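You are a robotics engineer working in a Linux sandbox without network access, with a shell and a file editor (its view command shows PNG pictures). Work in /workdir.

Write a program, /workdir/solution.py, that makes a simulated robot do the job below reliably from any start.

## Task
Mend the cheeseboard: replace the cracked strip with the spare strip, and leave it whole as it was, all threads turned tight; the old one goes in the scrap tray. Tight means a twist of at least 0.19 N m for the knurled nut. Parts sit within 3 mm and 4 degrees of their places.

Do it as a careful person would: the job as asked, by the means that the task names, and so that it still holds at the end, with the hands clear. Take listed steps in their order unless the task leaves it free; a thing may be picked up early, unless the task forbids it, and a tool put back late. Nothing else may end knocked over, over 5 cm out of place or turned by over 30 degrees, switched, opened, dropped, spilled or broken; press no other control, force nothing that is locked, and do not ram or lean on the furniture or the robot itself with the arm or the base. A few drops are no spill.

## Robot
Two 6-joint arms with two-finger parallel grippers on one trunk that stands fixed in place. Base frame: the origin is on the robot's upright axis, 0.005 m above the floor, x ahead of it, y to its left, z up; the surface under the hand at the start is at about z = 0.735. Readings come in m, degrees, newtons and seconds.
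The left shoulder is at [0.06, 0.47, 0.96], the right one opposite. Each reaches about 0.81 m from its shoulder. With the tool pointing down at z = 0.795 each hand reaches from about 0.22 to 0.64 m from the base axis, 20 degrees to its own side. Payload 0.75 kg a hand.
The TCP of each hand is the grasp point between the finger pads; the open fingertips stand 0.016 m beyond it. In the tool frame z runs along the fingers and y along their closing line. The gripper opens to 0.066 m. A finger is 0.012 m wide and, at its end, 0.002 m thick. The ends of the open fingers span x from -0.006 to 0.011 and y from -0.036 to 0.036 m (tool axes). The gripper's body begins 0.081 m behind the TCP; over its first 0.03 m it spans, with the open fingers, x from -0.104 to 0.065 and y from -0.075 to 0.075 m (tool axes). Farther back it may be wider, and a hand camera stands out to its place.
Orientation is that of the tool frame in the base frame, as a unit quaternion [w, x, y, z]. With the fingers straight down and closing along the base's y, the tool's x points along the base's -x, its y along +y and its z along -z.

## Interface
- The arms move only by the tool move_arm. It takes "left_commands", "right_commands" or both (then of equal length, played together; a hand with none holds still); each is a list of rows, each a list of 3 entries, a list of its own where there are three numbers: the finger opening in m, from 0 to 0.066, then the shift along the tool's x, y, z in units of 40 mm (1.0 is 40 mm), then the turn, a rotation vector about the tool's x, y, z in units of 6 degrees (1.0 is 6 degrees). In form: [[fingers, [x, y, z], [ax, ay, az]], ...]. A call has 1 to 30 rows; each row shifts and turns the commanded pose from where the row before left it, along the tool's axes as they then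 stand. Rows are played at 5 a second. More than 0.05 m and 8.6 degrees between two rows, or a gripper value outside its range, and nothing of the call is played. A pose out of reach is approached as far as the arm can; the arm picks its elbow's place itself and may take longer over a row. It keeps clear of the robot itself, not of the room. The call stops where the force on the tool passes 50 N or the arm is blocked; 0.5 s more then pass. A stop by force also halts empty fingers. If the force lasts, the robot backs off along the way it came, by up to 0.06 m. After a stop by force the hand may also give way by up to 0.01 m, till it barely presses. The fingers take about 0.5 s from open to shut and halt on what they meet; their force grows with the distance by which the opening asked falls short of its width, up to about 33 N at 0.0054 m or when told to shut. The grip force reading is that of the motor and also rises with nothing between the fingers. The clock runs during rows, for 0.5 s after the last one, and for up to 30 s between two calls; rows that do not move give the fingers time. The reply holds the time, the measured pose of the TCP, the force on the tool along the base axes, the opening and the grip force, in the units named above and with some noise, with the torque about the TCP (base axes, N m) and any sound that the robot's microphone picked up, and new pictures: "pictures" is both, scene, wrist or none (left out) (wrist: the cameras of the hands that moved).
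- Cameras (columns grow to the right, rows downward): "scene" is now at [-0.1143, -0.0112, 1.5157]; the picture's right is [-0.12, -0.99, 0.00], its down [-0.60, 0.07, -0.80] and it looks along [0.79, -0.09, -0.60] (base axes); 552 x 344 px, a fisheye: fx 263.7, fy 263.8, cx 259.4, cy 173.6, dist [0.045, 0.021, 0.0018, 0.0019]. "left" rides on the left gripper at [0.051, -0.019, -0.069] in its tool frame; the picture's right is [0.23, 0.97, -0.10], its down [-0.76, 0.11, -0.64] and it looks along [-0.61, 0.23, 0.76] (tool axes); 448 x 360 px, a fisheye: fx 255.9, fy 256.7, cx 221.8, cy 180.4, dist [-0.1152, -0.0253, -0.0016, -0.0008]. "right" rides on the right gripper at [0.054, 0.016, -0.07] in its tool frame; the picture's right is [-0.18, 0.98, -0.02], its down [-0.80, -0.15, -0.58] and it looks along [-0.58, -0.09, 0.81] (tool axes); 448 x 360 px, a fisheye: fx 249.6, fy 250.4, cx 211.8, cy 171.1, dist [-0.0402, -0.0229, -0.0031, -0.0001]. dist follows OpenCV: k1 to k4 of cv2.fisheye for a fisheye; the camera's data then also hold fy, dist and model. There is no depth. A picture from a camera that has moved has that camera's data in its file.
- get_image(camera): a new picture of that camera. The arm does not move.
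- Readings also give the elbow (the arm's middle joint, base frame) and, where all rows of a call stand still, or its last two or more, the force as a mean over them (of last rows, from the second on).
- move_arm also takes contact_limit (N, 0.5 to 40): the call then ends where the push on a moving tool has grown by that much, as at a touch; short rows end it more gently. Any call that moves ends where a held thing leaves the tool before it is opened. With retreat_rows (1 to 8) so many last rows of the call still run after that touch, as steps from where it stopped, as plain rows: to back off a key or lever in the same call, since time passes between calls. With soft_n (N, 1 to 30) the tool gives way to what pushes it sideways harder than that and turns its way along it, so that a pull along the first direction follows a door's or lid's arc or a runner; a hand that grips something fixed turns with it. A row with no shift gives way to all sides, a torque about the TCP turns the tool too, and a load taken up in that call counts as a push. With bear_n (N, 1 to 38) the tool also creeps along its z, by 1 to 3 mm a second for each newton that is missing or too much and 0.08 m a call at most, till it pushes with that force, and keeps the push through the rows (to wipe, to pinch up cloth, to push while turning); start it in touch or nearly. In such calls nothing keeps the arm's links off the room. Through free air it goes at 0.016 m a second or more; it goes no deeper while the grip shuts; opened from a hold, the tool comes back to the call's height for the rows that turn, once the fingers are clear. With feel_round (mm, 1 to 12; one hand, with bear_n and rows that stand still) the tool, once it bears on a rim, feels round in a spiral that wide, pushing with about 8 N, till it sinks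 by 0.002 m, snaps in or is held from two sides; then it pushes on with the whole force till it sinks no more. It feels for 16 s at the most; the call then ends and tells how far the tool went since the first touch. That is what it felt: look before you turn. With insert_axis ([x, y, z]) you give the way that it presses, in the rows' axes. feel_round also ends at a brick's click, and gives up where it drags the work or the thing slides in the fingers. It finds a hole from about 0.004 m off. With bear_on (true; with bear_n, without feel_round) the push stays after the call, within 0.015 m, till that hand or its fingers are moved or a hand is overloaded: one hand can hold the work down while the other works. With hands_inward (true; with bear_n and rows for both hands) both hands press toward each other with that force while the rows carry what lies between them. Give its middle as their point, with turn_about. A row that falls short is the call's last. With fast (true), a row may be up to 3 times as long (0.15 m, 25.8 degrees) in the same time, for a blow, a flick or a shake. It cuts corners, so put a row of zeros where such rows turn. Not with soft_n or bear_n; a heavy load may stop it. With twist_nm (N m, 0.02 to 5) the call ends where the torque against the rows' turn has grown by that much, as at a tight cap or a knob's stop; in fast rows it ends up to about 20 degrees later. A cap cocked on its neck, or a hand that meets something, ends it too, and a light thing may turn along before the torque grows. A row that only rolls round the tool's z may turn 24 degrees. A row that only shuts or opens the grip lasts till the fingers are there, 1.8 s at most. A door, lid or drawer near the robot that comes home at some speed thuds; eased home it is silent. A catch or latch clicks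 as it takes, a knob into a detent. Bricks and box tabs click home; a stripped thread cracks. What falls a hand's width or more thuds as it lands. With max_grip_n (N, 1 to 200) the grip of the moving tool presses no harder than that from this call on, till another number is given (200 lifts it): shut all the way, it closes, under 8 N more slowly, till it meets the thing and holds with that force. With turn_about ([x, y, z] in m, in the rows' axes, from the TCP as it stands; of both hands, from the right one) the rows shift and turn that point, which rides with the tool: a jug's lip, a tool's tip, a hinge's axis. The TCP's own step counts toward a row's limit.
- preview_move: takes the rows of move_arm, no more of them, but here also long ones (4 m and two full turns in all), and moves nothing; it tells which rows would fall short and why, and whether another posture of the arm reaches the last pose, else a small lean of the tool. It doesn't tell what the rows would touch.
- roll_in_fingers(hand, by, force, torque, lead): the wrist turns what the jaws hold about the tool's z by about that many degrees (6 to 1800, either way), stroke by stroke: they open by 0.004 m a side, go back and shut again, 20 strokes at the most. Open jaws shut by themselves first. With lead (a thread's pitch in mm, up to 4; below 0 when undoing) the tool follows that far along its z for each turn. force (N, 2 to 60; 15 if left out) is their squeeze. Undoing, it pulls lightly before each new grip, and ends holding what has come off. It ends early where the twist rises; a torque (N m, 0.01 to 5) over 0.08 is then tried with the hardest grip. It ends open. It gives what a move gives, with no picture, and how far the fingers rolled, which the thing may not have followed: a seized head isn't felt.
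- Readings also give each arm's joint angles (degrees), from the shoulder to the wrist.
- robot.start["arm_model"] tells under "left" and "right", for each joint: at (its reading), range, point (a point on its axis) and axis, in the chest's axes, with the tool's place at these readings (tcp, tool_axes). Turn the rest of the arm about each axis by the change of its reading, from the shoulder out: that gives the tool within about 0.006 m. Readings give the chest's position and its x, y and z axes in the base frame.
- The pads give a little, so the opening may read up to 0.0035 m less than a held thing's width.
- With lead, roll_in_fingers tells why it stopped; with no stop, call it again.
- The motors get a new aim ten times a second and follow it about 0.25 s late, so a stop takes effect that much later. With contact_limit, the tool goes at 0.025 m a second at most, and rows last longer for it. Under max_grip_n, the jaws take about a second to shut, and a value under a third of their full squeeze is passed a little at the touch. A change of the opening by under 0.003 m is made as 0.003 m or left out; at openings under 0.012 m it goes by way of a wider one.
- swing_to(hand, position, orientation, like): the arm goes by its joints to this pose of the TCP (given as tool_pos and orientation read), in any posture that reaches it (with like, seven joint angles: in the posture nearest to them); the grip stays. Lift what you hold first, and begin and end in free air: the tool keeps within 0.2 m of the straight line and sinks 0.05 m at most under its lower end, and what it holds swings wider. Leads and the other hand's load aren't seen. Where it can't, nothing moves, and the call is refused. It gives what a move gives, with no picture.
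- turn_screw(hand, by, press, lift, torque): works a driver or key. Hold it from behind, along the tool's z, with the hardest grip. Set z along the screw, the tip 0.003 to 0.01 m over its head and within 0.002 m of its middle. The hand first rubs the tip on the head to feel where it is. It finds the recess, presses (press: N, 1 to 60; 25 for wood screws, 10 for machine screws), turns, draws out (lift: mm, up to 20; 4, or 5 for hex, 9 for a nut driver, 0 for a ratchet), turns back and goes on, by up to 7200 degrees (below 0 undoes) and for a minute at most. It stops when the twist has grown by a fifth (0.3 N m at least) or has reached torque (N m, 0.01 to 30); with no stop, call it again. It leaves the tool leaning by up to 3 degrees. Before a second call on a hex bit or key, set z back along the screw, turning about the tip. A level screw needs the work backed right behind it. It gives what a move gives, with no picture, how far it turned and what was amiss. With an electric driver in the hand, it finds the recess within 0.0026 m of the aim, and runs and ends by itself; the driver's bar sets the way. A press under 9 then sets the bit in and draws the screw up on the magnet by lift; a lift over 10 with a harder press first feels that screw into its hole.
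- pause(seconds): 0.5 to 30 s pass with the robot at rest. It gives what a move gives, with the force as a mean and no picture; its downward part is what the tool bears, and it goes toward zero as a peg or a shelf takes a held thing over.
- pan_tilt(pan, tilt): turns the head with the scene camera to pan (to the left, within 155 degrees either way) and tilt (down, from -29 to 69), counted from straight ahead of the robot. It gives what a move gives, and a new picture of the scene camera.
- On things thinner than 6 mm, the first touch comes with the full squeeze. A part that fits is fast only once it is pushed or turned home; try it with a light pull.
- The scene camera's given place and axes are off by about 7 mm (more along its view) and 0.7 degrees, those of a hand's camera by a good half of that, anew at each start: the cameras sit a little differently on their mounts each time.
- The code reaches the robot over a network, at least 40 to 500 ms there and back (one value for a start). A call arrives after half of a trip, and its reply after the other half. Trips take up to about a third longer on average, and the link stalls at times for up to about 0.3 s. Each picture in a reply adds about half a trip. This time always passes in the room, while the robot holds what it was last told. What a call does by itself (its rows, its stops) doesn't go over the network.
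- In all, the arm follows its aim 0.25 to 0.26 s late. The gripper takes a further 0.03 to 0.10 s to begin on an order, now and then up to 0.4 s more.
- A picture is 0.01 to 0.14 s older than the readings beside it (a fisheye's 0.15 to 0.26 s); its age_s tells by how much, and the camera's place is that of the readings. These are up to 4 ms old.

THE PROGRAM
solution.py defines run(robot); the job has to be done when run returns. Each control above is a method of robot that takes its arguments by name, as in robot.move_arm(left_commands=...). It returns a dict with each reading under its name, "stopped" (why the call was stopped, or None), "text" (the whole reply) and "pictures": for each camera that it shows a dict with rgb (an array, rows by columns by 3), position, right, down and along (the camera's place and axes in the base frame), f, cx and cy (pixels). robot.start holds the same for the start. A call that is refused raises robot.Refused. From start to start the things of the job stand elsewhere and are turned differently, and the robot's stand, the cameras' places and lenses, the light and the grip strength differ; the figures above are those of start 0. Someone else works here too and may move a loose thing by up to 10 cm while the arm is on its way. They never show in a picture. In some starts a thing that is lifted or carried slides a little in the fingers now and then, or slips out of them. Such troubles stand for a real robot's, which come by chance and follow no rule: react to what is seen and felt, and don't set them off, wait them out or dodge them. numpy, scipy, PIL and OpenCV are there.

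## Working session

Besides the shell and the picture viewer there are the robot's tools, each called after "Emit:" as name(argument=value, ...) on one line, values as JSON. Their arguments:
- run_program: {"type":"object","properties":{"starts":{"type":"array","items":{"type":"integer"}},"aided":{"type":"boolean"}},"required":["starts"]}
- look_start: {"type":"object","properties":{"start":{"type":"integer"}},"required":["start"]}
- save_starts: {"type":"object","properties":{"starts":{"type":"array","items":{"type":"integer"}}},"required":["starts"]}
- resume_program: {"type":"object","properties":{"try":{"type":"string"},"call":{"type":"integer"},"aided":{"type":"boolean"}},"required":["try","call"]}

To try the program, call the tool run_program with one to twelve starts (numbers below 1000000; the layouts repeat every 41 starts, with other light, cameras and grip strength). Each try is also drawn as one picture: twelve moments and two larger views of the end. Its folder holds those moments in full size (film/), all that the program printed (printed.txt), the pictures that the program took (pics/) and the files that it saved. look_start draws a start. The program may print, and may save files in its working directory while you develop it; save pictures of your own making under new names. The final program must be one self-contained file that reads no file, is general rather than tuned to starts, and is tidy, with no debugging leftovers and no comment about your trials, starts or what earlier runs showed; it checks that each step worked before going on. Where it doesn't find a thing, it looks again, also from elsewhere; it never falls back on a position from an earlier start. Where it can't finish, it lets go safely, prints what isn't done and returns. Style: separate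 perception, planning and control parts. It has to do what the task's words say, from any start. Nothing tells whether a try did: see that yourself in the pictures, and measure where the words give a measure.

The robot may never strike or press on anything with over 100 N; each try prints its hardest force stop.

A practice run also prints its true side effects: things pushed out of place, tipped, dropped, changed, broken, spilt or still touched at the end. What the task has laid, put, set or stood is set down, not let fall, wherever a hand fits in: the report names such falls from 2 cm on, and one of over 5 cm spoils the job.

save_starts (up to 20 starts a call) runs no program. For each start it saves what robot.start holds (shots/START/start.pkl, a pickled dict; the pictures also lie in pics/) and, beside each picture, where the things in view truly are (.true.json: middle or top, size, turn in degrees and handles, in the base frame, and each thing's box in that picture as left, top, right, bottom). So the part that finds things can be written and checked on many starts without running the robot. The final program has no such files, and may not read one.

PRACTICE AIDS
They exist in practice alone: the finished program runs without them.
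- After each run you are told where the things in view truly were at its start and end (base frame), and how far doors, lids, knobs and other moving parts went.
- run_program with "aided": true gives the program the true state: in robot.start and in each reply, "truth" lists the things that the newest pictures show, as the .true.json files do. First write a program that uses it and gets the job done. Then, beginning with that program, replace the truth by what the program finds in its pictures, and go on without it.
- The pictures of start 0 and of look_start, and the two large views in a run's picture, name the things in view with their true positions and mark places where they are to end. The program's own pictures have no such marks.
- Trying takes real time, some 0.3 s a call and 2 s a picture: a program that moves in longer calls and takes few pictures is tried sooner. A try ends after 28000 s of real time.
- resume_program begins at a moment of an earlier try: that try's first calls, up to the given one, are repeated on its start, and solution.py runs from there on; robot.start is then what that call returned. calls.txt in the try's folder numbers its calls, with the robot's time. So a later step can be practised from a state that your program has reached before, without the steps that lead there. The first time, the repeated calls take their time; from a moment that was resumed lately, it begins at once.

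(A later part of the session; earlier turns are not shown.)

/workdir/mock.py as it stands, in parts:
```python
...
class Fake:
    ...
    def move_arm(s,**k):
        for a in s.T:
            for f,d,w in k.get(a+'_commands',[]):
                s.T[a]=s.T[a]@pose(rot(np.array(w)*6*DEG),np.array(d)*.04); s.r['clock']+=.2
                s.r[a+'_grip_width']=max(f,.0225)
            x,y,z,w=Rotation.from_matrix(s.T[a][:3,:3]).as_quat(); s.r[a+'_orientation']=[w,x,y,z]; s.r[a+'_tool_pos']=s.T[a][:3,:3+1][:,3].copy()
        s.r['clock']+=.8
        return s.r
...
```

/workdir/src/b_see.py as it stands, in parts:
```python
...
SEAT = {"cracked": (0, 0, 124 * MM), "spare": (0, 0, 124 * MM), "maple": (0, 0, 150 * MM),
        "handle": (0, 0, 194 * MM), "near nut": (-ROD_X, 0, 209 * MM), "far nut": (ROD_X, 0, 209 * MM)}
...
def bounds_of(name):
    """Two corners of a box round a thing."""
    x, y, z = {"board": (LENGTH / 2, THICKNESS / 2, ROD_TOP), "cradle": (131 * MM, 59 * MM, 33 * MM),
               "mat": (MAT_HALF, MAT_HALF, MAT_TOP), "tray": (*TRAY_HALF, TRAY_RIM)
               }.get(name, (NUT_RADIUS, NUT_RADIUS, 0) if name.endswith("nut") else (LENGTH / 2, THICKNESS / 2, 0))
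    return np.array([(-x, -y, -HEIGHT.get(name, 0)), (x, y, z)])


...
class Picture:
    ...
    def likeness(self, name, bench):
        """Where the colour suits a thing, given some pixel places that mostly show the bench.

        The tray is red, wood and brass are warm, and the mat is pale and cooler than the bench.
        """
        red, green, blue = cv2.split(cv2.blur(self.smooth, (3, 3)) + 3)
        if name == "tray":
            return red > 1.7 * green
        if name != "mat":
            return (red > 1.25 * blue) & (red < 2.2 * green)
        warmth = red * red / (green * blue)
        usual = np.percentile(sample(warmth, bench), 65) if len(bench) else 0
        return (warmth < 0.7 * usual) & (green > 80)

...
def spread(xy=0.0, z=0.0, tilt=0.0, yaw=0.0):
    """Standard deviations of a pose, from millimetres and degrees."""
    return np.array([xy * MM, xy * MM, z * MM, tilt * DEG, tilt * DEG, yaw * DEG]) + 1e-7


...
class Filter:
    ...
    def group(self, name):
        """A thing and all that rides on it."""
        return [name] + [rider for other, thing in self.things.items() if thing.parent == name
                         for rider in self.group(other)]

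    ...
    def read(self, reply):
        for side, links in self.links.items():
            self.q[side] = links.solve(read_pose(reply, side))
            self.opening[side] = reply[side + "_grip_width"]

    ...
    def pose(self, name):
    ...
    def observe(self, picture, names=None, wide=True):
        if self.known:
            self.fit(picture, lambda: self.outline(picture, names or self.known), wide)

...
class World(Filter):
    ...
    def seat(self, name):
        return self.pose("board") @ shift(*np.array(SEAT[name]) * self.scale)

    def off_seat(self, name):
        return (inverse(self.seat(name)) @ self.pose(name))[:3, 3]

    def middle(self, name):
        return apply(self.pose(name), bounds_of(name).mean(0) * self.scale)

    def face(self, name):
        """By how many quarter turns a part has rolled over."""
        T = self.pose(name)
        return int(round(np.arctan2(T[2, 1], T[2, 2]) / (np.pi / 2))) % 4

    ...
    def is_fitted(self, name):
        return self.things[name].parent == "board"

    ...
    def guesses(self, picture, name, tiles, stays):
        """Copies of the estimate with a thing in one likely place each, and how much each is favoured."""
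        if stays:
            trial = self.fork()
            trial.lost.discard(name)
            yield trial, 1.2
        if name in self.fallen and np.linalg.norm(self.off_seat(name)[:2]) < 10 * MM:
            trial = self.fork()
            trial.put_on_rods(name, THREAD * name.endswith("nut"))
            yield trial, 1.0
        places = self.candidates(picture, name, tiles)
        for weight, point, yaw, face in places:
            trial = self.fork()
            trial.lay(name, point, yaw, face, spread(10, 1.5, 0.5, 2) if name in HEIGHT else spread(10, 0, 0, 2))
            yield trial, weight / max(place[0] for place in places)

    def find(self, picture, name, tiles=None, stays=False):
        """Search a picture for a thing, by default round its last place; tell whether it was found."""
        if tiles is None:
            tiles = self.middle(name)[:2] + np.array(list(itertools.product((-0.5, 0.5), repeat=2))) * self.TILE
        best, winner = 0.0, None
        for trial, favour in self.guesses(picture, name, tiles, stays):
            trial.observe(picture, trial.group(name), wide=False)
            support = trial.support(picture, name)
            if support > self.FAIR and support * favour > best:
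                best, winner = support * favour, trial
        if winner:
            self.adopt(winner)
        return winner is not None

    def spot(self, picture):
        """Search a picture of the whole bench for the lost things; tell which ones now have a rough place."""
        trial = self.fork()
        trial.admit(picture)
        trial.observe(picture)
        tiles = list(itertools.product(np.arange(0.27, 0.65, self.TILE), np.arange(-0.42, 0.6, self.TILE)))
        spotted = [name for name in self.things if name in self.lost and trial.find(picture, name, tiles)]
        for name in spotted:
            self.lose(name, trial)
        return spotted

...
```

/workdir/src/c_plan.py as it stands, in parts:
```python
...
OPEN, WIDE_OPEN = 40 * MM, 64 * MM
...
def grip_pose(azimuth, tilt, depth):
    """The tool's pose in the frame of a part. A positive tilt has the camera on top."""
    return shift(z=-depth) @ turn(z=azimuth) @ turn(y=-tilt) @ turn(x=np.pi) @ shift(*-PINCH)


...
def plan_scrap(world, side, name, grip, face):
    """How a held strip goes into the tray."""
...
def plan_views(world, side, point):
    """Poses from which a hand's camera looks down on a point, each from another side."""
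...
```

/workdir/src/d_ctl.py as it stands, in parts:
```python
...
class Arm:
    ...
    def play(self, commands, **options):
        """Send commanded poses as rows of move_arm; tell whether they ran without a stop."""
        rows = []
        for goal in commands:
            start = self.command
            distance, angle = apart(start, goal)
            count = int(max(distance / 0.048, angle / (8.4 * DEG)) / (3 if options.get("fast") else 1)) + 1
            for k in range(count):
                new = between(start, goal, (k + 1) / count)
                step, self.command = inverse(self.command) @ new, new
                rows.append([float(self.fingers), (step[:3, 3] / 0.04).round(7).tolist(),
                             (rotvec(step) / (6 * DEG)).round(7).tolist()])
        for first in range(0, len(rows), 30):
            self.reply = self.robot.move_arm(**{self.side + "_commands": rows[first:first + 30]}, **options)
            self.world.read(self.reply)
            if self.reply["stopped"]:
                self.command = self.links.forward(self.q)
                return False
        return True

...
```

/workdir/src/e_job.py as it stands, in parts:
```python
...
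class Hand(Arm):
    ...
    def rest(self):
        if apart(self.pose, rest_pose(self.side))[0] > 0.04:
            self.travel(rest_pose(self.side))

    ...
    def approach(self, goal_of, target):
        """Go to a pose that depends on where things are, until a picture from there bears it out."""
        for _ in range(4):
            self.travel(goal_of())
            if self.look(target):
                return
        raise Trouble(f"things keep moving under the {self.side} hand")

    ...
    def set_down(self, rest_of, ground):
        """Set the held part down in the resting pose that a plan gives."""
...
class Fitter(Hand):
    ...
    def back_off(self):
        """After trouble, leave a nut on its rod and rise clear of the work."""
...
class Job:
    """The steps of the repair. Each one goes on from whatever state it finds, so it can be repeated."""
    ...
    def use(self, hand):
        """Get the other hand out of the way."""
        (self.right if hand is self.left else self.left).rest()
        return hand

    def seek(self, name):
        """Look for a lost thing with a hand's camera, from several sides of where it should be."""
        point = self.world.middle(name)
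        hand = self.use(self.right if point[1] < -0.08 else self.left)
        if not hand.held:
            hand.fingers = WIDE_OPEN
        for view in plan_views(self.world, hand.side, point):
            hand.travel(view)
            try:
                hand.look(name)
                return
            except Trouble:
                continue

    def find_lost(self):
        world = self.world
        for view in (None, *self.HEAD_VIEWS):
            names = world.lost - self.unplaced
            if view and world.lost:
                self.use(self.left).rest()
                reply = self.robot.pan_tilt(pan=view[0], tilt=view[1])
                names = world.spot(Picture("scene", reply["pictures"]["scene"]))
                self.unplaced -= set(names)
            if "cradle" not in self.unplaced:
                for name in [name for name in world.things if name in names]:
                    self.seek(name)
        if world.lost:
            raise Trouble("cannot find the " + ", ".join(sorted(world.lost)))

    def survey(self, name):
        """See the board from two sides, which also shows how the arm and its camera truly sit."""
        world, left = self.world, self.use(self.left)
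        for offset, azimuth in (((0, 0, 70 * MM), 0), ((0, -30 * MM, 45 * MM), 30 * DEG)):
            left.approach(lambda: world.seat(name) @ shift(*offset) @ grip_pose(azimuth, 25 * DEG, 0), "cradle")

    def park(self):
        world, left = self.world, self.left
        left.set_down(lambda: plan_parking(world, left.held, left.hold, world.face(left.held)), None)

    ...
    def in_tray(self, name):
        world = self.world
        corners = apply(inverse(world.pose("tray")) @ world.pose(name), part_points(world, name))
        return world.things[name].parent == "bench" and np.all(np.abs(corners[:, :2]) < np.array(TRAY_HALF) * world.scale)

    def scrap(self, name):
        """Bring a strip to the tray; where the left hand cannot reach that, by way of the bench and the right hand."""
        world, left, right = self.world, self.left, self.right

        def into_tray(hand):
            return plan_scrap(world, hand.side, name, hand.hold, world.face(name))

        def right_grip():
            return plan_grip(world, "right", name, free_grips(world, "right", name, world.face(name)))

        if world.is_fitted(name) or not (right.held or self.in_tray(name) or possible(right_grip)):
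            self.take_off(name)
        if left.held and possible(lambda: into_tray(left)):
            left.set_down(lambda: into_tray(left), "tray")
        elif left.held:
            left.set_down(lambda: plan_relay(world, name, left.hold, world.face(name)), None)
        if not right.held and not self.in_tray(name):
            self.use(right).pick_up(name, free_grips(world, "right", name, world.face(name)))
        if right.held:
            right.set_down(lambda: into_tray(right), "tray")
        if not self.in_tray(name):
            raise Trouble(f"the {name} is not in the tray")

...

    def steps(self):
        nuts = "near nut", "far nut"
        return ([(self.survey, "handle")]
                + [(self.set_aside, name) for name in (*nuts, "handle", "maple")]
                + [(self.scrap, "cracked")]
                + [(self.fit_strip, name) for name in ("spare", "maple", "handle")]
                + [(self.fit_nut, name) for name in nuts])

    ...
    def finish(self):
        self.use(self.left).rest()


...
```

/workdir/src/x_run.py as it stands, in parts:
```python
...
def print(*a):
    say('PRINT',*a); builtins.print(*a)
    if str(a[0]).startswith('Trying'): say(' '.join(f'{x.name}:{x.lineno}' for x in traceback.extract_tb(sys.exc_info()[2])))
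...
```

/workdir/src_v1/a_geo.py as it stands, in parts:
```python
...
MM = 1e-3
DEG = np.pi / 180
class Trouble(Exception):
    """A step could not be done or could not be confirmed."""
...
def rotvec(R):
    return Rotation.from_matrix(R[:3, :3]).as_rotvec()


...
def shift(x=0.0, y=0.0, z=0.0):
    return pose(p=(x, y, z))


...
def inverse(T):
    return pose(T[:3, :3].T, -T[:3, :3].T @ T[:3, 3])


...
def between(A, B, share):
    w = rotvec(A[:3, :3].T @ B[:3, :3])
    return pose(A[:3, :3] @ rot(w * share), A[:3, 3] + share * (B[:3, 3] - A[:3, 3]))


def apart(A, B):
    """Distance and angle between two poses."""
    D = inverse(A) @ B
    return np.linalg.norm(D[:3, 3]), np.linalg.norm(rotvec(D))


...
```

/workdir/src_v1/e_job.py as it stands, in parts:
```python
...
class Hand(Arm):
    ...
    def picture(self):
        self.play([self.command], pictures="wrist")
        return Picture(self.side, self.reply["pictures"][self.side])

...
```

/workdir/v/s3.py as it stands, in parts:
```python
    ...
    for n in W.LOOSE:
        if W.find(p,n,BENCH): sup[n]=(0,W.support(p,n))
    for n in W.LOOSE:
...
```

View /workdir/v/a.png

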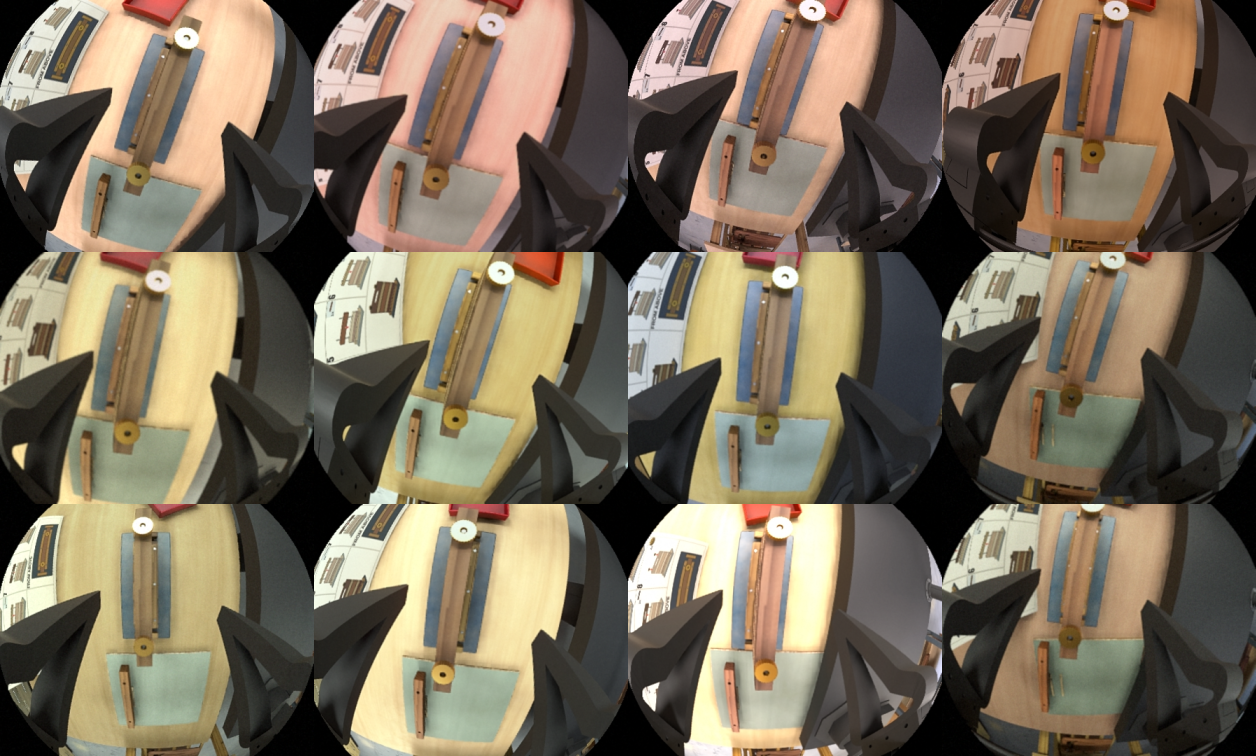

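```bash
cd /workdir && python3 - <<'E'
import re
def sub(f,a,b):
    s=open(f).read(); assert s.count(a)==1,(f,a,s.count(a)); open(f,'w').write(s.replace(a,b))
B='src/b_see.py'; D='src/d_ctl.py'; J='src/e_job.py'
sub(B,"return (warmth < 0.7 * usual) & (green > 80)","return (warmth < max(0.7 * usual, 1.28)) & (green > 80)")
sub(B,"else spread(10, 0, 0, 2))","else spread(20, 0, 0, 3))")
sub(B,"trial.observe(picture, trial.group(name), wide=False)","trial.observe(picture, trial.group(name), wide=picture.camera != \"scene\")")
sub(B,"""        tiles = list(itertools.product(np.arange(0.27, 0.65, self.TILE), np.arange(-0.42, 0.6, self.TILE)))
        spotted = [name for name in self.things if name in self.lost and trial.find(picture, name, tiles)]
""","""        spotted = [name for name in self.things if name in self.lost and trial.find(picture, name, self.reach(name))]
""")
sub(B,"""    def spot(self, picture):""","""    def reach(self, name):
        \"\"\"Tiles that cover all places of a thing within the arms' reach.\"\"\"
        ahead = np.arange(0.27, 0.7 - bounds_of(name)[1, 1], self.TILE)
        return list(itertools.product(ahead, np.arange(-0.42, 0.6, self.TILE)))

    def spot(self, picture):""")
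sub(D,'''        rows = []
        for goal in commands:
            start = self.command
            distance, angle = apart(start, goal)
            count = int(max(distance / 0.048, angle / (8.4 * DEG)) / (3 if options.get("fast") else 1)) + 1
            for k in range(count):
                new = between(start, goal, (k + 1) / count)
                step, self.command = inverse(self.command) @ new, new
                rows.append([float(self.fingers), (step[:3, 3] / 0.04).round(7).tolist(),
                             (rotvec(step) / (6 * DEG)).round(7).tolist()])
        for first in range(0, len(rows), 30):
            self.reply = self.robot.move_arm(**{self.side + "_commands": rows[first:first + 30]}, **options)
            self.world.read(self.reply)
''','''        aims = [self.command]
        for goal in commands:
            distance, angle = apart(aims[-1], goal)
            count = int(max(distance / 0.048, angle / (8.4 * DEG)) / (3 if options.get("fast") else 1)) + 1
            aims += [between(aims[-1], goal, (k + 1) / count) for k in range(count)]
        for first in range(0, len(aims) - 1, 30):
            some = aims[first:first + 31]
            steps = [inverse(a) @ b for a, b in zip(some, some[1:])]
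            rows = [[float(self.fingers), (step[:3, 3] / 0.04).round(7).tolist(),
                     (rotvec(step) / (6 * DEG)).round(7).tolist()] for step in steps]
            self.reply = self.robot.move_arm(**{self.side + "_commands": rows}, **options)
            self.command = some[-1]
            self.world.read(self.reply)
''')
sub(J,'''    def seek(self, name):
        """Look for a lost thing with a hand's camera, from several sides of where it should be."""
        point = self.world.middle(name)
        hand = self.use(self.right if point[1] < -0.08 else self.left)
        if not hand.held:
            hand.fingers = WIDE_OPEN
        for view in plan_views(self.world, hand.side, point):''','''    def seek(self, hand, name):
        """Look for a thing with a hand's camera, from several sides of where it should be."""
        if not self.use(hand).held:
            hand.fingers = WIDE_OPEN
        for view in plan_views(self.world, hand.side, self.world.middle(name)):''')
sub(J,"                    self.seek(name)","                    self.seek(self.right if world.middle(name)[1] < -0.08 else self.left, name)")
sub(J,'''        """See the board from two sides, which also shows how the arm and its camera truly sit."""
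''','''        """See the board from several sides, which also shows how the arms and their cameras truly sit."""
        self.seek(self.right, "cradle")
''')
E
cat mock.py | head -80; cat mockall.sh; sed -n 1,60p runs/017_start5/out.txt | cut -c1-200 | tail -5; grep -n -i -B8 -A3 slip runs/017_start5/out.txt | cut -c1-200
```

```text
"""kinematic dry run: reach and planning on all layouts"""
import sys; sys.path.insert(0,'src')
import x_run
from x_run import *
from truth import things
class Fake:
    Refused=Exception
    def __init__(s,k):
        s.start=pickle.load(open(f'shots/{k}/start.pkl','rb')); T=things(k)
        names={t['name']:t for t in T if 'centre' in t}
        if 'repair parts board' not in names:
            sp=names['spare strip']; y=sp['yaw']*DEG; sc=sp['size'][0]/.22
            T.append(dict(name='repair parts board',centre=[sp['centre'][0]+.09*sc*np.sin(y),sp['centre'][1]-.09*sc*np.cos(y),0],yaw=sp['yaw']))
        if 'board cradle' not in names:
            r=names['rod strip']; T.append(dict(name='board cradle',centre=r['centre'],yaw=r['yaw'],foot_top_z=[r['foot_top_z'][0]-.014]))
        s.start['truth']=T; s.T={a:read_pose(s.start,a) for a in('left','right')}; s.r=dict(s.start); s.r['text']=''
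    def move_arm(s,**k):
        for a in s.T:
            for f,d,w in k.get(a+'_commands',[]):
                s.T[a]=s.T[a]@pose(rot(np.array(w)*6*DEG),np.array(d)*.04); s.r['clock']+=.2
                s.r[a+'_grip_width']=max(f,.0225)
            x,y,z,w=Rotation.from_matrix(s.T[a][:3,:3]).as_quat(); s.r[a+'_orientation']=[w,x,y,z]; s.r[a+'_tool_pos']=s.T[a][:3,:3+1][:,3].copy()
        s.r['clock']+=.8
        return s.r
def truth_find(J):
    W=J.world; tr={t['name']:t for t in J.robot.start['truth'] if 'centre' in t}
    W.assume('scale',[tr['handle strip']['size'][0]/.22],[.01]); W.assume('bench',[tr['board cradle']['foot_top_z'][0]],[.003])
    for n in W.LOOSE: t=tr[TN[n]]; W.lay(n,np.array(t['centre']),t['yaw']*DEG,0,spread())
    J.unplaced=set()
Arm.lead=lambda s,q,w:np.zeros(6)
Hand.look=lambda s,*a,**k:True
def off(s,name):
    p=s.pose; s.move(shift(z=.014)@p); t=sys._getframe(1).f_code.co_name=='unscrew'
    if not t: s.move(p)
    return t
Fitter.comes_off=off
def sd(s,st):
    s.grip_nut(st,st.last); s.sweep(st,st.first,twist_nm=1); s.draw_tight(st); s.grip(OPEN); s.lift(.025); INFO.append(f'[{st.tilt/DEG:.0f},{st.span/DEG:.0f}]'); return 1.
Fitter.screw_down=sd
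Hand.lower=lambda s,gap:s.move(shift(z=-gap)@s.pose)
import c_plan,e_job
e_job.print=lambda *a:None
_r=c_plan.roomiest
def rr(world,name,options,ground,enough):
    rest,grips=_r(world,name,options,ground,enough)
    c=clearance(apply(rest,np.vstack([part_points(world,name)]+[apply(g,hand_points()) for g in grips.values()])),obstacles(world,(name,ground)))
    e=f'{name[:2]}({rest[0,3]:.2f},{rest[1,3]:.2f}){c*1000:.0f}'
    if (len(options)>100 or c<.01) and e not in INFO: INFO.append(e)
    return rest,grips
c_plan.roomiest=rr
if __name__=='__main__':
  for k in map(int,sys.argv[1:]):
    INFO=[]; R=Rec(Fake(k)); J=Job(R); t=time.time(); truth_find(J); f=truth_find; a=''
    try:
        J.use(J.left).rest()
        for n in J.world.LOOSE: J.seek(n); INFO.append(str(len(list(plan_views(J.world,'right' if n=='tray' else 'left',J.world.middle(n))))))
        g=fitting_grip(J.world,'spare'); INFO.append('t%.0f %s'%(np.arccos(-g[2,2])/DEG,(apply(inverse(g),np.array([-ROD_X,0,ROD_TOP-.124])*J.world.scale)[::2]/MM).round()))
        for i,(f,*a) in enumerate(J.steps()): f(*a)
        J.finish(); res='ok'
    except Trouble as e: res=f'FAIL {f.__name__} {a} {e} '+' '.join(f'{x.name}:{x.lineno}' for x in traceback.extract_tb(e.__traceback__)[2:])
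    print(k,res,round(R._r.r['clock']),R.n,f'{time.time()-t:.0f}s',*INFO); sys.stdout.flush()
export OMP_NUM_THREADS=1; python3 mock.py $(seq 0 19) > v/m1.txt 2>&1 & python3 mock.py $(seq 20 39) > v/m2.txt 2>&1; wait; cat v/m1.txt v/m2.txt > v/m.txt; grep -c ' ok ' v/m.txt; grep -v ' ok ' v/m.txt
    ~~~~~~~~~~~~~~~^^
  File "solution.py", line 912, in check_grip
    raise Trouble(f"the {name} slipped out")
<run_path>.Trouble: the near nut slipped out

29-    ~~~~~~~~~~~^^^^^^^^^^^^^^^^^^^^^^^^^^^^^^^^^^^^^
30-  File "solution.py", line 920, in travel
31-    self.expect(self.move(*plan_way(self.world, self.side, goal, self.held)), "travel")
32-    ~~~~~~~~~~~^^^^^^^^^^^^^^^^^^^^^^^^^^^^^^^^^^^^^^^^^^^^^^^^^^^^^^^^^^^^^^^^^^^^^^^^
33-  File "solution.py", line 923, in expect
34-    self.check_grip()
35-    ~~~~~~~~~~~~~~~^^
36-  File "solution.py", line 912, in check_grip
37:    raise Trouble(f"the {name} slipped out")
38:<run_path>.Trouble: the near nut slipped out
39-
```

```bash
cd /workdir && python3 - <<'E'
def sub(f,a,b):
    s=open(f).read(); assert s.count(a)==1,(f,a,s.count(a)); open(f,'w').write(s.replace(a,b))
J='src/e_job.py'
s=open(J).read(); i=s.index("    def steps(self):")
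s=s[:i]+'''    def inspect(self, name):
        """See that the scrapped strip lies in the tray and every other part sits in its place."""
        world, left = self.world, self.left
        self.seek(self.right, "tray")
        if not self.in_tray(name):
            self.scrap(name)
        self.use(left).approach(lambda: plan_close_views(world)[0], "cradle")
        for part in SEAT.keys() - {name}:
            if not world.is_fitted(part) or np.linalg.norm(world.off_seat(part)) > 3 * MM:
                raise Trouble(f"the {part} is not in its place")

    def steps(self):
        nuts = "near nut", "far nut"
        return ([(self.survey, "cradle")]
                + [(self.set_aside, name) for name in (*nuts, "handle", "maple")]
                + [(self.scrap, "cracked")]
                + [(self.fit_strip, name) for name in ("spare", "maple", "handle")]
                + [(self.fit_nut, name) for name in nuts]
                + [(self.inspect, "cracked")])

    def attempt(self, step, name):
        for tries_left in range(5, -1, -1):
            try:
                if tries_left < 5:
                    self.left.back_off()
                    self.right.back_off()
                self.find_lost()
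                return step(name)
            except (Trouble, self.robot.Refused) as trouble:
                if not tries_left:
                    raise Trouble(trouble) from trouble
                print(f"Trying again, as {trouble}.")

    def withdraw(self):
        """Set down whatever the hands still hold, and take them clear of the work."""
        for hand in sorted((self.left, self.right), key=lambda hand: hand.pose[2, 3]):
            try:
                hand.back_off()
                if hand.held:
                    self.park() if hand is self.left else hand.set_down(lambda: self.into_tray(hand), "tray")
                hand.rest()
            except (Trouble, self.robot.Refused) as trouble:
                print(f"The {hand.side} hand could not withdraw, as {trouble}.")


def possible(plan):
    try:
        plan()
    except Trouble:
        return False
    return True


def run(robot):
    job = Job(robot)
    steps = job.steps()
    try:
        while steps:
            job.attempt(*steps[0])
            del steps[0]
        print("The board is mended and the cracked strip is in the tray.")
    except Trouble as trouble:
        undone = ", ".join(f"{step.__name__.replace('_', ' ')} ({name})" for step, name in steps)
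        print(f"Stopped, as {trouble}. Not done: {undone}.")
    job.withdraw()
'''
open(J,'w').write(s)
sub(J,'''        self.seek(self.right, "cradle")
        world, left = self.world, self.use(self.left)
        for offset, azimuth in (((0, 0, 70 * MM), 0), ((0, -30 * MM, 45 * MM), 30 * DEG)):
            left.approach(lambda: world.seat(name) @ shift(*offset) @ grip_pose(azimuth, 25 * DEG, 0), "cradle")
''','''        self.seek(self.right, name)
        for k in range(2):
            self.use(self.left).approach(lambda: plan_close_views(self.world)[k], name)
''')
sub(J,'''
        def into_tray(hand):
            return plan_scrap(world, hand.side, name, hand.hold, world.face(name))
''','')
sub(J,'''    def scrap(self, name):''','''    def into_tray(self, hand):
        return plan_scrap(self.world, hand.side, hand.held, hand.hold, self.world.face(hand.held))

    def scrap(self, name):''')
s=open(J).read(); s=s.replace("lambda: into_tray(","lambda: self.into_tray("); open(J,'w').write(s)
open('src/c_plan.py','a').write('''

def plan_close_views(world):
    """Two poses from which the left hand's camera sees the whole board from near by."""
    return [world.seat("handle") @ shift(0, y * MM, z * MM) @ grip_pose(azimuth * DEG, 25 * DEG, 0)
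            for y, z, azimuth in ((0, 70, 0), (-30, 45, 30))]
''')
sub('src/x_run.py',"J.finish()","J.withdraw()")
sub('mock.py',"J.finish()","J.withdraw()")
sub('mock.py',"J.seek(n);","J.seek(J.right if n=='tray' else J.left,n);")
E
sed -i 's/W.find(p,n,BENCH)/W.find(p,n,W.reach(n))/' v/s3.py; time bash mockall.sh
```

```text
31
0 FAIL inspect ['cracked'] the far nut is not in its place  771 294 18s 4 4 4 4 t16 [-47. -92.] ne(0.49,0.48)23 fa(0.44,0.48)25 ha(0.50,0.35)17 ma(0.43,0.33)19 cr(0.39,0.07)25 [0,330] [-40,108]
4 FAIL inspect ['cracked'] the far nut is not in its place  779 295 18s 4 4 4 4 t12 [-54. -96.] ne(0.41,0.43)21 fa(0.35,0.43)28 ha(0.42,0.29)18 ma(0.33,0.29)16 cr(0.31,0.03)22 [0,330] [-40,108]
7 FAIL inspect ['cracked'] the far nut is not in its place  769 286 19s 4 4 4 4 t12 [-53. -93.] ne(0.45,0.50)23 fa(0.39,0.50)27 ha(0.45,0.36)17 ma(0.36,0.34)17 cr(0.33,0.04)24 [0,330] [-24,120]
19 FAIL inspect ['cracked'] the far nut is not in its place  769 287 20s 4 4 4 4 t12 [-51. -90.] ne(0.42,0.46)19 fa(0.37,0.45)23 ha(0.41,0.32)16 ma(0.34,0.31)16 cr(0.32,0.03)24 [0,330] [-32,120]
20 FAIL inspect ['cracked'] the far nut is not in its place  783 306 17s 4 4 4 4 t12 [-51. -90.] ne(0.42,0.44)19 fa(0.37,0.44)26 ha(0.43,0.31)16 ma(0.37,0.28)17 cr(0.33,0.02)24 [0,330] [-32,96]
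24 FAIL inspect ['cracked'] the far nut is not in its place  797 308 17s 4 4 4 4 t12 [-55. -97.] ne(0.42,0.47)22 fa(0.37,0.47)28 ha(0.44,0.33)18 ma(0.35,0.32)16 cr(0.34,0.04)31 [0,330] [-32,96]
26 FAIL inspect ['cracked'] the far nut is not in its place  774 290 19s 4 4 4 4 t12 [-52. -92.] ne(0.44,0.45)24 fa(0.39,0.45)27 ha(0.45,0.31)18 ma(0.36,0.29)19 cr(0.33,0.03)24 [0,336] [-40,114]
36 FAIL inspect ['cracked'] the far nut is not in its place  776 290 18s 4 4 4 4 t12 [-52. -92.] ne(0.50,0.50)28 fa(0.45,0.50)27 ha(0.50,0.36)17 ma(0.42,0.35)16 cr(0.37,0.07)24 [0,330] [-32,114]
37 FAIL inspect ['cracked'] the far nut is not in its place  768 290 18s 4 4 4 4 t12 [-49. -87.] ne(0.42,0.47)17 fa(0.37,0.48)21 ha(0.40,0.32)20 ma(0.34,0.33)19 cr(0.33,0.04)25 [0,336] [-32,114]
real	6m10.038s
user	12m9.527s
sys	0m0.437s
```

```bash
cd /workdir && sed -i 's/s.draw_tight(st); s.grip(OPEN);/s.draw_tight(st); s.world.put_on_rods(st.name); s.grip(OPEN);/' mock.py && cat > b.sh <<'E'
#!/bin/bash
cd /workdir; ./mk.sh a_geo.py b_see.py c_plan.py d_ctl.py e_job.py x_run.py "$@"
E
chmod +x b.sh; ./b.sh
```

```text
(no output)
```

Emit:
run_program(starts=[5,9,4,76], aided=true)

```text
start 5: the program ran to its end; ended at 1380 s after 587 calls; force stops 0; side effects: none; picture: runs/022_start5/film.png
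truly, at the start (base frame, m): rod strip middle [0.422, 0.109, 0.845], turned -94.0 degrees; padauk board strip middle [0.422, 0.109, 0.786], turned -94.0 degrees; maple board strip middle [0.422, 0.109, 0.806], turned -94.0 degrees; spare strip middle [0.503, 0.399, 0.764], turned -94.0 degrees; maple board strip middle [0.422, 0.109, 0.873], turned -94.0 degrees; handle strip middle [0.422, 0.109, 0.908], turned -94.0 degrees; knurled nut middle [0.427, 0.185, 0.938], turned -94.0 degrees; knurled nut middle [0.417, 0.033, 0.938], turned -94.0 degrees; cracked strip middle [0.422, 0.109, 0.84], turned -94.0 degrees; scrap tray top [0.426, -0.209, 0.738], turned -107.0 degrees; board cradle middle [0.422, 0.109, 0.752], turned -94.0 degrees; scrap tray middle [0.426, -0.209, 0.755], turned -107.0 degrees; repair parts board middle [0.412, 0.406, 0.742], turned -94.0 degrees
truly, at the end (base frame, m): rod strip middle [0.422, 0.11, 0.845], turned -94.0 degrees; padauk board strip middle [0.422, 0.11, 0.786], turned -94.0 degrees; maple board strip middle [0.422, 0.11, 0.806], turned -94.0 degrees; spare strip middle [0.422, 0.109, 0.84], turned -94.0 degrees; maple board strip middle [0.422, 0.11, 0.873], turned -94.0 degrees; handle strip middle [0.422, 0.109, 0.908], turned -94.0 degrees; knurled nut middle [0.427, 0.185, 0.938], turned -99.0 degrees; knurled nut middle [0.417, 0.034, 0.938], turned -154.0 degrees; cracked strip middle [0.428, -0.195, 0.759], turned 73.0 degrees; scrap tray top [0.426, -0.209, 0.738], turned -107.0 degrees; scrap tray middle [0.426, -0.209, 0.755], turned -107.0 degrees; repair parts board middle [0.413, 0.406, 0.742], turned -94.0 degrees; board cradle middle [0.422, 0.109, 0.752], turned -94.0 degrees
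Trying again, as things keep moving under the right hand.
Trying again, as the tray is not where it was.
Trying again, as the tray is not where it was.
Trying again, as the maple slipped out.
The near nut is tight, at 0.41 N m.
The far nut is tight, at 0.42 N m.
end 587

start 9: the program ran to its end; ended at 569 s after 205 calls; force stops 0; side effects: striped high is still touched; picture: runs/022_start9/film.png
truly, at the start (base frame, m): rod strip middle [0.372, 0.09, 0.854], turned -88.0 degrees; padauk board strip middle [0.372, 0.09, 0.795], turned -88.0 degrees; maple board strip middle [0.372, 0.09, 0.815], turned -88.0 degrees; spare strip middle [0.425, 0.386, 0.772], turned -88.0 degrees; maple board strip middle [0.372, 0.09, 0.882], turned -88.0 degrees; handle strip middle [0.372, 0.09, 0.918], turned -88.0 degrees; knurled nut middle [0.37, 0.166, 0.948], turned -88.0 degrees; knurled nut middle [0.375, 0.013, 0.948], turned -88.0 degrees; cracked strip middle [0.372, 0.09, 0.849], turned -88.0 degrees; scrap tray top [0.35, -0.23, 0.747], turned -90.0 degrees; board cradle middle [0.372, 0.09, 0.76], turned -88.0 degrees; repair parts board middle [0.299, 0.395, 0.751], turned -82.0 degrees; scrap tray middle [0.35, -0.23, 0.763], turned -90.0 degrees; leaflet middle [0.582, 0.011, 0.876], turned -81.0 degrees
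truly, at the end (base frame, m): rod strip middle [0.372, 0.089, 0.854], turned -88.0 degrees; padauk board strip middle [0.372, 0.089, 0.795], turned -88.0 degrees; maple board strip middle [0.372, 0.089, 0.815], turned -88.0 degrees; spare strip middle [0.425, 0.386, 0.772], turned -88.0 degrees; maple board strip middle [0.372, 0.087, 0.985], turned -88.0 degrees; handle strip middle [0.54, 0.103, 0.765], turned -93.0 degrees; knurled nut middle [0.518, 0.179, 0.751], turned 46.0 degrees; knurled nut middle [0.487, 0.147, 0.751], turned -167.0 degrees; cracked strip middle [0.372, 0.089, 0.849], turned -88.0 degrees; scrap tray top [0.35, -0.23, 0.747], turned -90.0 degrees; board cradle middle [0.372, 0.09, 0.76], turned -88.0 degrees; leaflet middle [0.647, 0.013, 0.876], turned -93.0 degrees; scrap tray middle [0.35, -0.23, 0.763], turned -90.0 degrees; repair parts board middle [0.299, 0.395, 0.751], turned -82.0 degrees
Trying again, as there is no room for the maple.
Trying again, as there is no room for the maple.
Trying again, as there is no room for the maple.
Trying again, as there is no room for the maple.
Trying again, as there is no room for the maple.
step 4 <run_path>.Trouble: there is no room for the maple

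start 4: the program ran to its end; ended at 1466 s after 600 calls; force stops 0; side effects: none; picture: runs/022_start4/film.png
truly, at the start (base frame, m): rod strip middle [0.416, 0.019, 0.848], turned -90.0 degrees; padauk board strip middle [0.416, 0.019, 0.788], turned -90.0 degrees; maple board strip middle [0.416, 0.019, 0.809], turned -90.0 degrees; spare strip middle [0.479, 0.314, 0.766], turned -90.0 degrees; maple board strip middle [0.416, 0.019, 0.877], turned -90.0 degrees; handle strip middle [0.416, 0.019, 0.913], turned -90.0 degrees; knurled nut middle [0.416, 0.096, 0.944], turned -90.0 degrees; knurled nut middle [0.416, -0.059, 0.944], turned -90.0 degrees; cracked strip middle [0.416, 0.019, 0.843], turned -90.0 degrees; scrap tray top [0.379, -0.298, 0.74], turned -91.0 degrees; board cradle middle [0.416, 0.019, 0.753], turned -90.0 degrees; scrap tray middle [0.379, -0.298, 0.756], turned -91.0 degrees; repair parts board middle [0.386, 0.314, 0.743], turned -90.0 degrees
truly, at the end (base frame, m): rod strip middle [0.411, 0.018, 0.848], turned -92.0 degrees; padauk board strip middle [0.412, 0.018, 0.788], turned -92.0 degrees; maple board strip middle [0.412, 0.018, 0.809], turned -92.0 degrees; spare strip middle [0.412, 0.018, 0.843], turned -92.0 degrees; maple board strip middle [0.412, 0.018, 0.877], turned -92.0 degrees; handle strip middle [0.412, 0.018, 0.913], turned -92.0 degrees; knurled nut middle [0.414, 0.095, 0.944], turned 42.0 degrees; knurled nut middle [0.408, -0.06, 0.944], turned 85.0 degrees; cracked strip middle [0.378, -0.294, 0.76], turned -91.0 degrees; scrap tray top [0.379, -0.298, 0.74], turned -91.0 degrees; scrap tray middle [0.379, -0.298, 0.756], turned -91.0 degrees; repair parts board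 middle [0.386, 0.314, 0.743], turned -90.0 degrees
Trying again, as the handle slipped out.
The near nut is tight, at 0.44 N m.
The far nut is tight, at 0.51 N m.
end 600

start 76: the program ran to its end; ended at 715 s after 245 calls; force stops 0; side effects: striped cracked is still touched; picture: runs/022_start76/film.png
truly, at the start (base frame, m): rod strip middle [0.344, 0.127, 0.851], turned -88.0 degrees; padauk board strip middle [0.344, 0.127, 0.789], turned -88.0 degrees; maple board strip middle [0.344, 0.127, 0.81], turned -88.0 degrees; spare strip middle [0.4, 0.424, 0.765], turned -88.0 degrees; maple board strip middle [0.344, 0.127, 0.88], turned -88.0 degrees; handle strip middle [0.344, 0.127, 0.918], turned -88.0 degrees; knurled nut middle [0.341, 0.207, 0.949], turned -88.0 degrees; knurled nut middle [0.346, 0.047, 0.949], turned -88.0 degrees; cracked strip middle [0.344, 0.127, 0.845], turned -88.0 degrees; scrap tray top [0.392, -0.185, 0.738], turned -69.0 degrees; board cradle middle [0.344, 0.127, 0.752], turned -88.0 degrees; leaflet middle [0.602, 0.22, 0.867], turned -96.0 degrees; repair parts board middle [0.304, 0.421, 0.742], turned -88.0 degrees; scrap tray middle [0.392, -0.185, 0.755], turned -69.0 degrees
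truly, at the end (base frame, m): rod strip middle [0.344, 0.127, 0.851], turned -88.0 degrees; padauk board strip middle [0.344, 0.127, 0.789], turned -88.0 degrees; maple board strip middle [0.345, 0.127, 0.81], turned -88.0 degrees; spare strip middle [0.401, 0.421, 0.765], turned -88.0 degrees; maple board strip middle [0.349, 0.391, 0.758], turned -88.0 degrees; handle strip middle [0.249, 0.389, 0.767], turned -89.0 degrees; knurled nut middle [0.332, 0.538, 0.752], turned 18.0 degrees; knurled nut middle [0.286, 0.538, 0.752], turned 94.0 degrees; cracked strip middle [0.344, -0.276, 0.816], turned 21.0 degrees; scrap tray top [0.392, -0.185, 0.738], turned -69.0 degrees; scrap tray middle [0.392, -0.185, 0.755], turned -69.0 degrees; repair parts board middle [0.305, 0.417, 0.742], turned -88.0 degrees; board cradle middle [0.344, 0.127, 0.752], turned -88.0 degrees; leaflet middle [0.602, 0.22, 0.867], turned -96.0 degrees
Trying again, as the tray is not where it was.
Trying again, as the tray is not where it was.
Trying again, as the tray is not where it was.
Trying again, as the tray is not where it was.
Trying again, as the tray is not where it was.
step 5 <run_path>.Trouble: the tray is not where it was
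```

```bash
cd /workdir && head -50 runs/022_start9/out.txt | cut -c1-190; echo; grep -n -A42 'step 5' runs/022_start76/out.txt | cut -c1-190;  head -20 runs/022_start76/out.txt | cut -c1-150
```

```text
=== step 0 survey cradle call 0 t 0.00
   find scene tray True moved [ 349.53 -218.55    1.47] yaw -89 face 0 support 0.91 scale 1.016
   find scene cradle True moved [366.42  98.95  -0.17] yaw -88 face 0 support 0.59 scale 1.017
   find scene mat True moved [447.98 118.12   0.3 ] yaw -89 face 0 support 0.35 scale 1.016
   find scene spare True moved [424.43 392.56  41.71] yaw -88 face 0 support 0.56 scale 1.013
   find right tray True moved [ 1.13  5.69 -0.06] yaw -91 face 0 support 0.89 scale 0.999
5 t 38 lookr 1.0s tray tray:0.89 
      truth spare d[ -1.   7. -12.] tilt0 yaw-88.0
   find left cradle True moved [ 5.87 -1.93  0.66] yaw -87 face 0 support 0.59 scale 1.008
8 t 47 lookl 3.7s cradle cradle:0.59 
      truth spare d[ -1.   7. -12.] tilt0 yaw-88.0
   find left mat False moved [0. 0. 0.] yaw -89 face 0  scale 1.015
10 t 54 lookl 1.5s mat cradle:0.72 
      truth spare d[ -1.   7. -12.] tilt0 yaw-88.0
   find left mat True moved [ 41.62 -50.16   0.24] yaw -89 face 0 support 0.65 scale 1.014
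12 t 61 lookl 1.3s mat cradle:0.66 mat:0.65 
      truth spare d[-1.  7. -9.] tilt0 yaw-88.0
   find left spare True moved [-2.41 -4.52  1.87] yaw -88 face 0 support 0.64 scale 1.015
14 t 68 lookl 7.0s spare cradle:0.52 spare:0.64 
17 t 84 lookr 0.5s cradle tray:0.91 cradle:0.75 mat:0.07 
      truth spare d[-2.  3. -9.] tilt0 yaw-88.0
20 t 93 lookl 0.1s cradle cradle:0.66 mat:0.07 spare:0.58 
22 t 97 lookl 0.2s cradle tray:0.89 cradle:0.70 mat:-0.07 
=== step 1 set_aside near nut call 22 t 96.90
25 t 110 lookl 0.2s cradle cradle:0.76 spare:0.61 
29 t 117 lookl 0.2s  cradle:0.74 spare:0.65 
34 t 133 lookl 0.2s  cradle:0.73 spare:0.67 
40 t 152 lookl 0.2s  cradle:0.75 spare:0.63 
45 t 167 lookl 0.2s  cradle:0.75 spare:0.64 
50 t 183 lookl 0.2s  cradle:0.73 spare:0.66 
55 t 199 lookl 0.2s  cradle:0.74 spare:0.66 
60 t 215 lookl 0.2s  cradle:0.74 spare:0.65 
64 pull 8.00 rise 6.58 seen 12.92 hand 6.54 | F [-0.3, -0.3, -4.6] [-0.11, -0.18, -0.04] w 24.40
67 t 233 lookl 0.6s  cradle:0.75 spare:0.64 near n:0.58 | hold [ 0.11  0.15 -6.7  -0.37  0.2  29.47]
      truth near nut d[-3.  1. -1.] tilt1 yaw45.0
77 t 250 lookl 0.2s  cradle:0.71 spare:0.52 near n:0.45 
      truth near nut d[-2.  0.  9.] tilt0 yaw46.0
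=== step 2 set_aside far nut call 77 t 250.00
81 t 270 lookl 0.4s cradle tray:0.89 cradle:0.73 
      truth near nut d[-1. -0.  9.] tilt0 yaw46.0
85 t 276 lookl 0.2s  tray:0.89 cradle:0.73 
      truth near nut d[-1. -0.  9.] tilt0 yaw46.0
90 t 289 lookl 0.1s  tray:0.90 cradle:0.72 
      truth near nut d[-1. -0.  9.] tilt0 yaw46.0
96 t 304 lookl 0.1s  tray:0.89 cradle:0.74 
      truth near nut d[-1. -0.  9.] tilt0 yaw46.0
103 t 322 lookl 0.2s  tray:0.90 cradle:0.74 
      truth near nut d[-1. -0.  9.] tilt0 yaw46.0
108 t 335 lookl 0.1s  tray:0.89 cradle:0.75 
      truth near nut d[-1. -0.  9.] tilt0 yaw46.0

91:=== step 5 scrap cracked call 184 t 524.80
92-186 t 532 lookl 0.1s cradle cradle:0.56 spare:0.63 maple:0.80 handle:0.70 near n:0.38 far nu:0.33 
93-188 t 538 lookl 0.1s  cradle:0.66 spare:0.56 maple:0.64 handle:0.60 far nu:0.25 
94-193 t 552 lookl 0.4s  cradle:0.81 cracke:0.72 maple:0.60 handle:0.65 | hold [  3.61   0.2  -12.81   0.06 -11.54  -0.14]
95-      truth cracked d[ 1.  2. -3.] tilt1 yaw-88.0
96-195 t 560 lookl 0.4s  cracke:0.88 | hold [  4.09   0.18 -12.84  -0.   -11.29  -0.14]
97-      truth cracked d[ 2.  1. -2.] tilt1 yaw-88.0
98-202 t 571 lookl 0.1s  cradle:0.69 cracke:0.69 maple:0.84 
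99-205 t 582 lookr 0.2s cracked cracke:0.66 
100-207 t 585 lookr 0.1s cracked cracke:0.71 
101-211 t 593 lookr 0.1s  cracke:0.71 
102-214 t 597 lookr 0.4s  cracke:0.78 | hold [  13.22    0.35  -15.85  -37.14    0.02 -175.69]
103-      truth cracked d[ 2.  2. -2.] tilt1 yaw-89.0
104-   find right tray True moved [ -0.81 -81.34  -0.01] yaw -84 face 0 support 0.52 scale 1.077
105-216 t 602 lookr 2.0s tray tray:0.52 cracke:0.71 | hold [  13.61    0.27  -16.09  -37.01   -0.13 -175.78]
106-      truth cracked d[4. 4. 1.] tilt1 yaw-69.0
107-   find right tray True moved [-26.45 -64.34   0.  ] yaw -160 face 0 support 0.36 scale 1.077
108-218 t 607 lookr 3.0s tray tray:0.36 cracke:0.62 | hold [  13.66    0.25  -16.11  -37.17   -0.1  -175.8 ]
109-      truth cracked d[5. 4. 0.] tilt1 yaw-84.0
110-   find right tray False moved [0. 0. 0.] yaw -160 face 0  scale 1.077
111-220 t 616 lookr 2.1s tray cracke:0.71 | hold [  13.74    0.21  -16.16  -37.15   -0.34 -175.85]
112-      truth cracked d[5. 3. 1.] tilt2 yaw20.0
113-PRINT Trying again, as the tray is not where it was.
114-attempt:1731 scrap:1668 set_down:1348 approach:1275 look:1247 take_in:1806 take_in:904
115-   find right tray True moved [-14.99  39.24   0.01] yaw -159 face 0 support 0.53 scale 1.077
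116-223 t 626 lookr 2.5s tray tray:0.53 cracke:0.66 | hold [  13.93    0.24  -16.3   -37.22   -0.09 -175.82]
117-      truth cracked d[6. 3. 4.] tilt3 yaw-86.0
118-   find right tray False moved [0. 0. 0.] yaw -159 face 0  scale 1.077
119-225 t 635 lookr 2.8s tray cracke:0.67 | hold [  13.85    0.23  -16.27  -37.16   -0.12 -175.84]
120-      truth cracked d[5. 3. 1.] tilt2 yaw21.0
121-PRINT Trying again, as the tray is not where it was.
122-attempt:1731 scrap:1668 set_down:1348 approach:1275 look:1247 take_in:1806 take_in:904
123-   find right tray True moved [-1.17 -1.14 -0.  ] yaw -159 face 0 support 0.47 scale 1.077
124-228 t 646 lookr 1.9s tray tray:0.47 cracke:0.65 | hold [  13.95    0.21  -16.34  -37.25   -0.11 -175.85]
125-      truth cracked d[6. 4. 4.] tilt3 yaw-86.0
126-   find right tray False moved [0. 0. 0.] yaw -159 face 0  scale 1.077
127-230 t 654 lookr 2.6s tray cracke:0.66 | hold [  13.94    0.19  -16.34  -37.21   -0.31 -175.88]
128-      truth cracked d[5. 2. 1.] tilt2 yaw21.0
129-PRINT Trying again, as the tray is not where it was.
130-attempt:1731 scrap:1668 set_down:1348 approach:1275 look:1247 take_in:1806 take_in:904
131-   find right tray True moved [-0.18  1.01 -0.  ] yaw -159 face 0 support 0.50 scale 1.077
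132-233 t 665 lookr 2.6s tray tray:0.50 cracke:0.65 | hold [  13.89    0.21  -16.38  -37.25   -0.13 -175.87]
133-      truth cracked d[6. 4. 4.] tilt3 yaw-86.0
--
185:PRINT step 5 <run_path>.Trouble: the tray is not where it was
=== step 0 survey cradle call 0 t 0.00
   find scene tray True moved [ 388.19 -161.13    2.6 ] yaw -68 face 0 support 0.85 scale 1.029
   find scene cradle True moved [339.51 132.83   3.52] yaw -87 face 0 support 0.58 scale 1.044
   find scene mat True moved [355.67 423.92  -0.55] yaw -87 face 0 support 0.50 scale 1.046
   find scene spare True moved [380.94 428.96  52.18] yaw -86 face 0 support 0.56 scale 1.041
   find right tray True moved [  1.23 -22.79   2.33] yaw -68 face 0 support 0.90 scale 1.026
5 t 41 lookr 1.6s tray tray:0.90 
      truth spare d[-19.   5.  -4.] tilt0 yaw-88.0 near nut d[-10.   5.  -0.] tilt0 yaw-88.0 far nut d[-4. 11. -0.] tilt0 yaw-88.0
   find left cradle True moved [  0.01 -13.81   0.67] yaw -90 face 0 support 0.65 scale 1.036
8 t 49 lookl 4.2s cradle cradle:0.65 
      truth spare d[-19.   5.  -3.] tilt0 yaw-88.0 far nut d[-10.  -4.   2.] tilt0 yaw-88.0
   find left mat True moved [-48.84  -9.86  -1.39] yaw -89 face 0 support 0.62 scale 1.090
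10 t 58 lookl 1.5s mat cradle:0.67 mat:0.62 
      truth spare d[-19.   5. -23.] tilt0 yaw-88.0
   find left spare True moved [ 19.13 -11.56  12.87] yaw -89 face 0 support 0.71 scale 1.093
12 t 62 lookl 5.1s spare cradle:0.58 mat:0.62 spare:0.71 
      truth spare d[  0.  -7. -11.] tilt0 yaw-88.0
15 t 75 lookr 0.3s cradle tray:0.57 cradle:0.72 
      truth spare d[  2.   2. -14.] tilt0 yaw-88.0 cracked d[  2.  -1. -11.] tilt0 yaw-88.0 maple d[ 2. -1. -9.] tilt0 yaw-88.0
18 t 84 lookl 0.2s cradle cradle:0.72 mat:0.40 spare:0.56 
```

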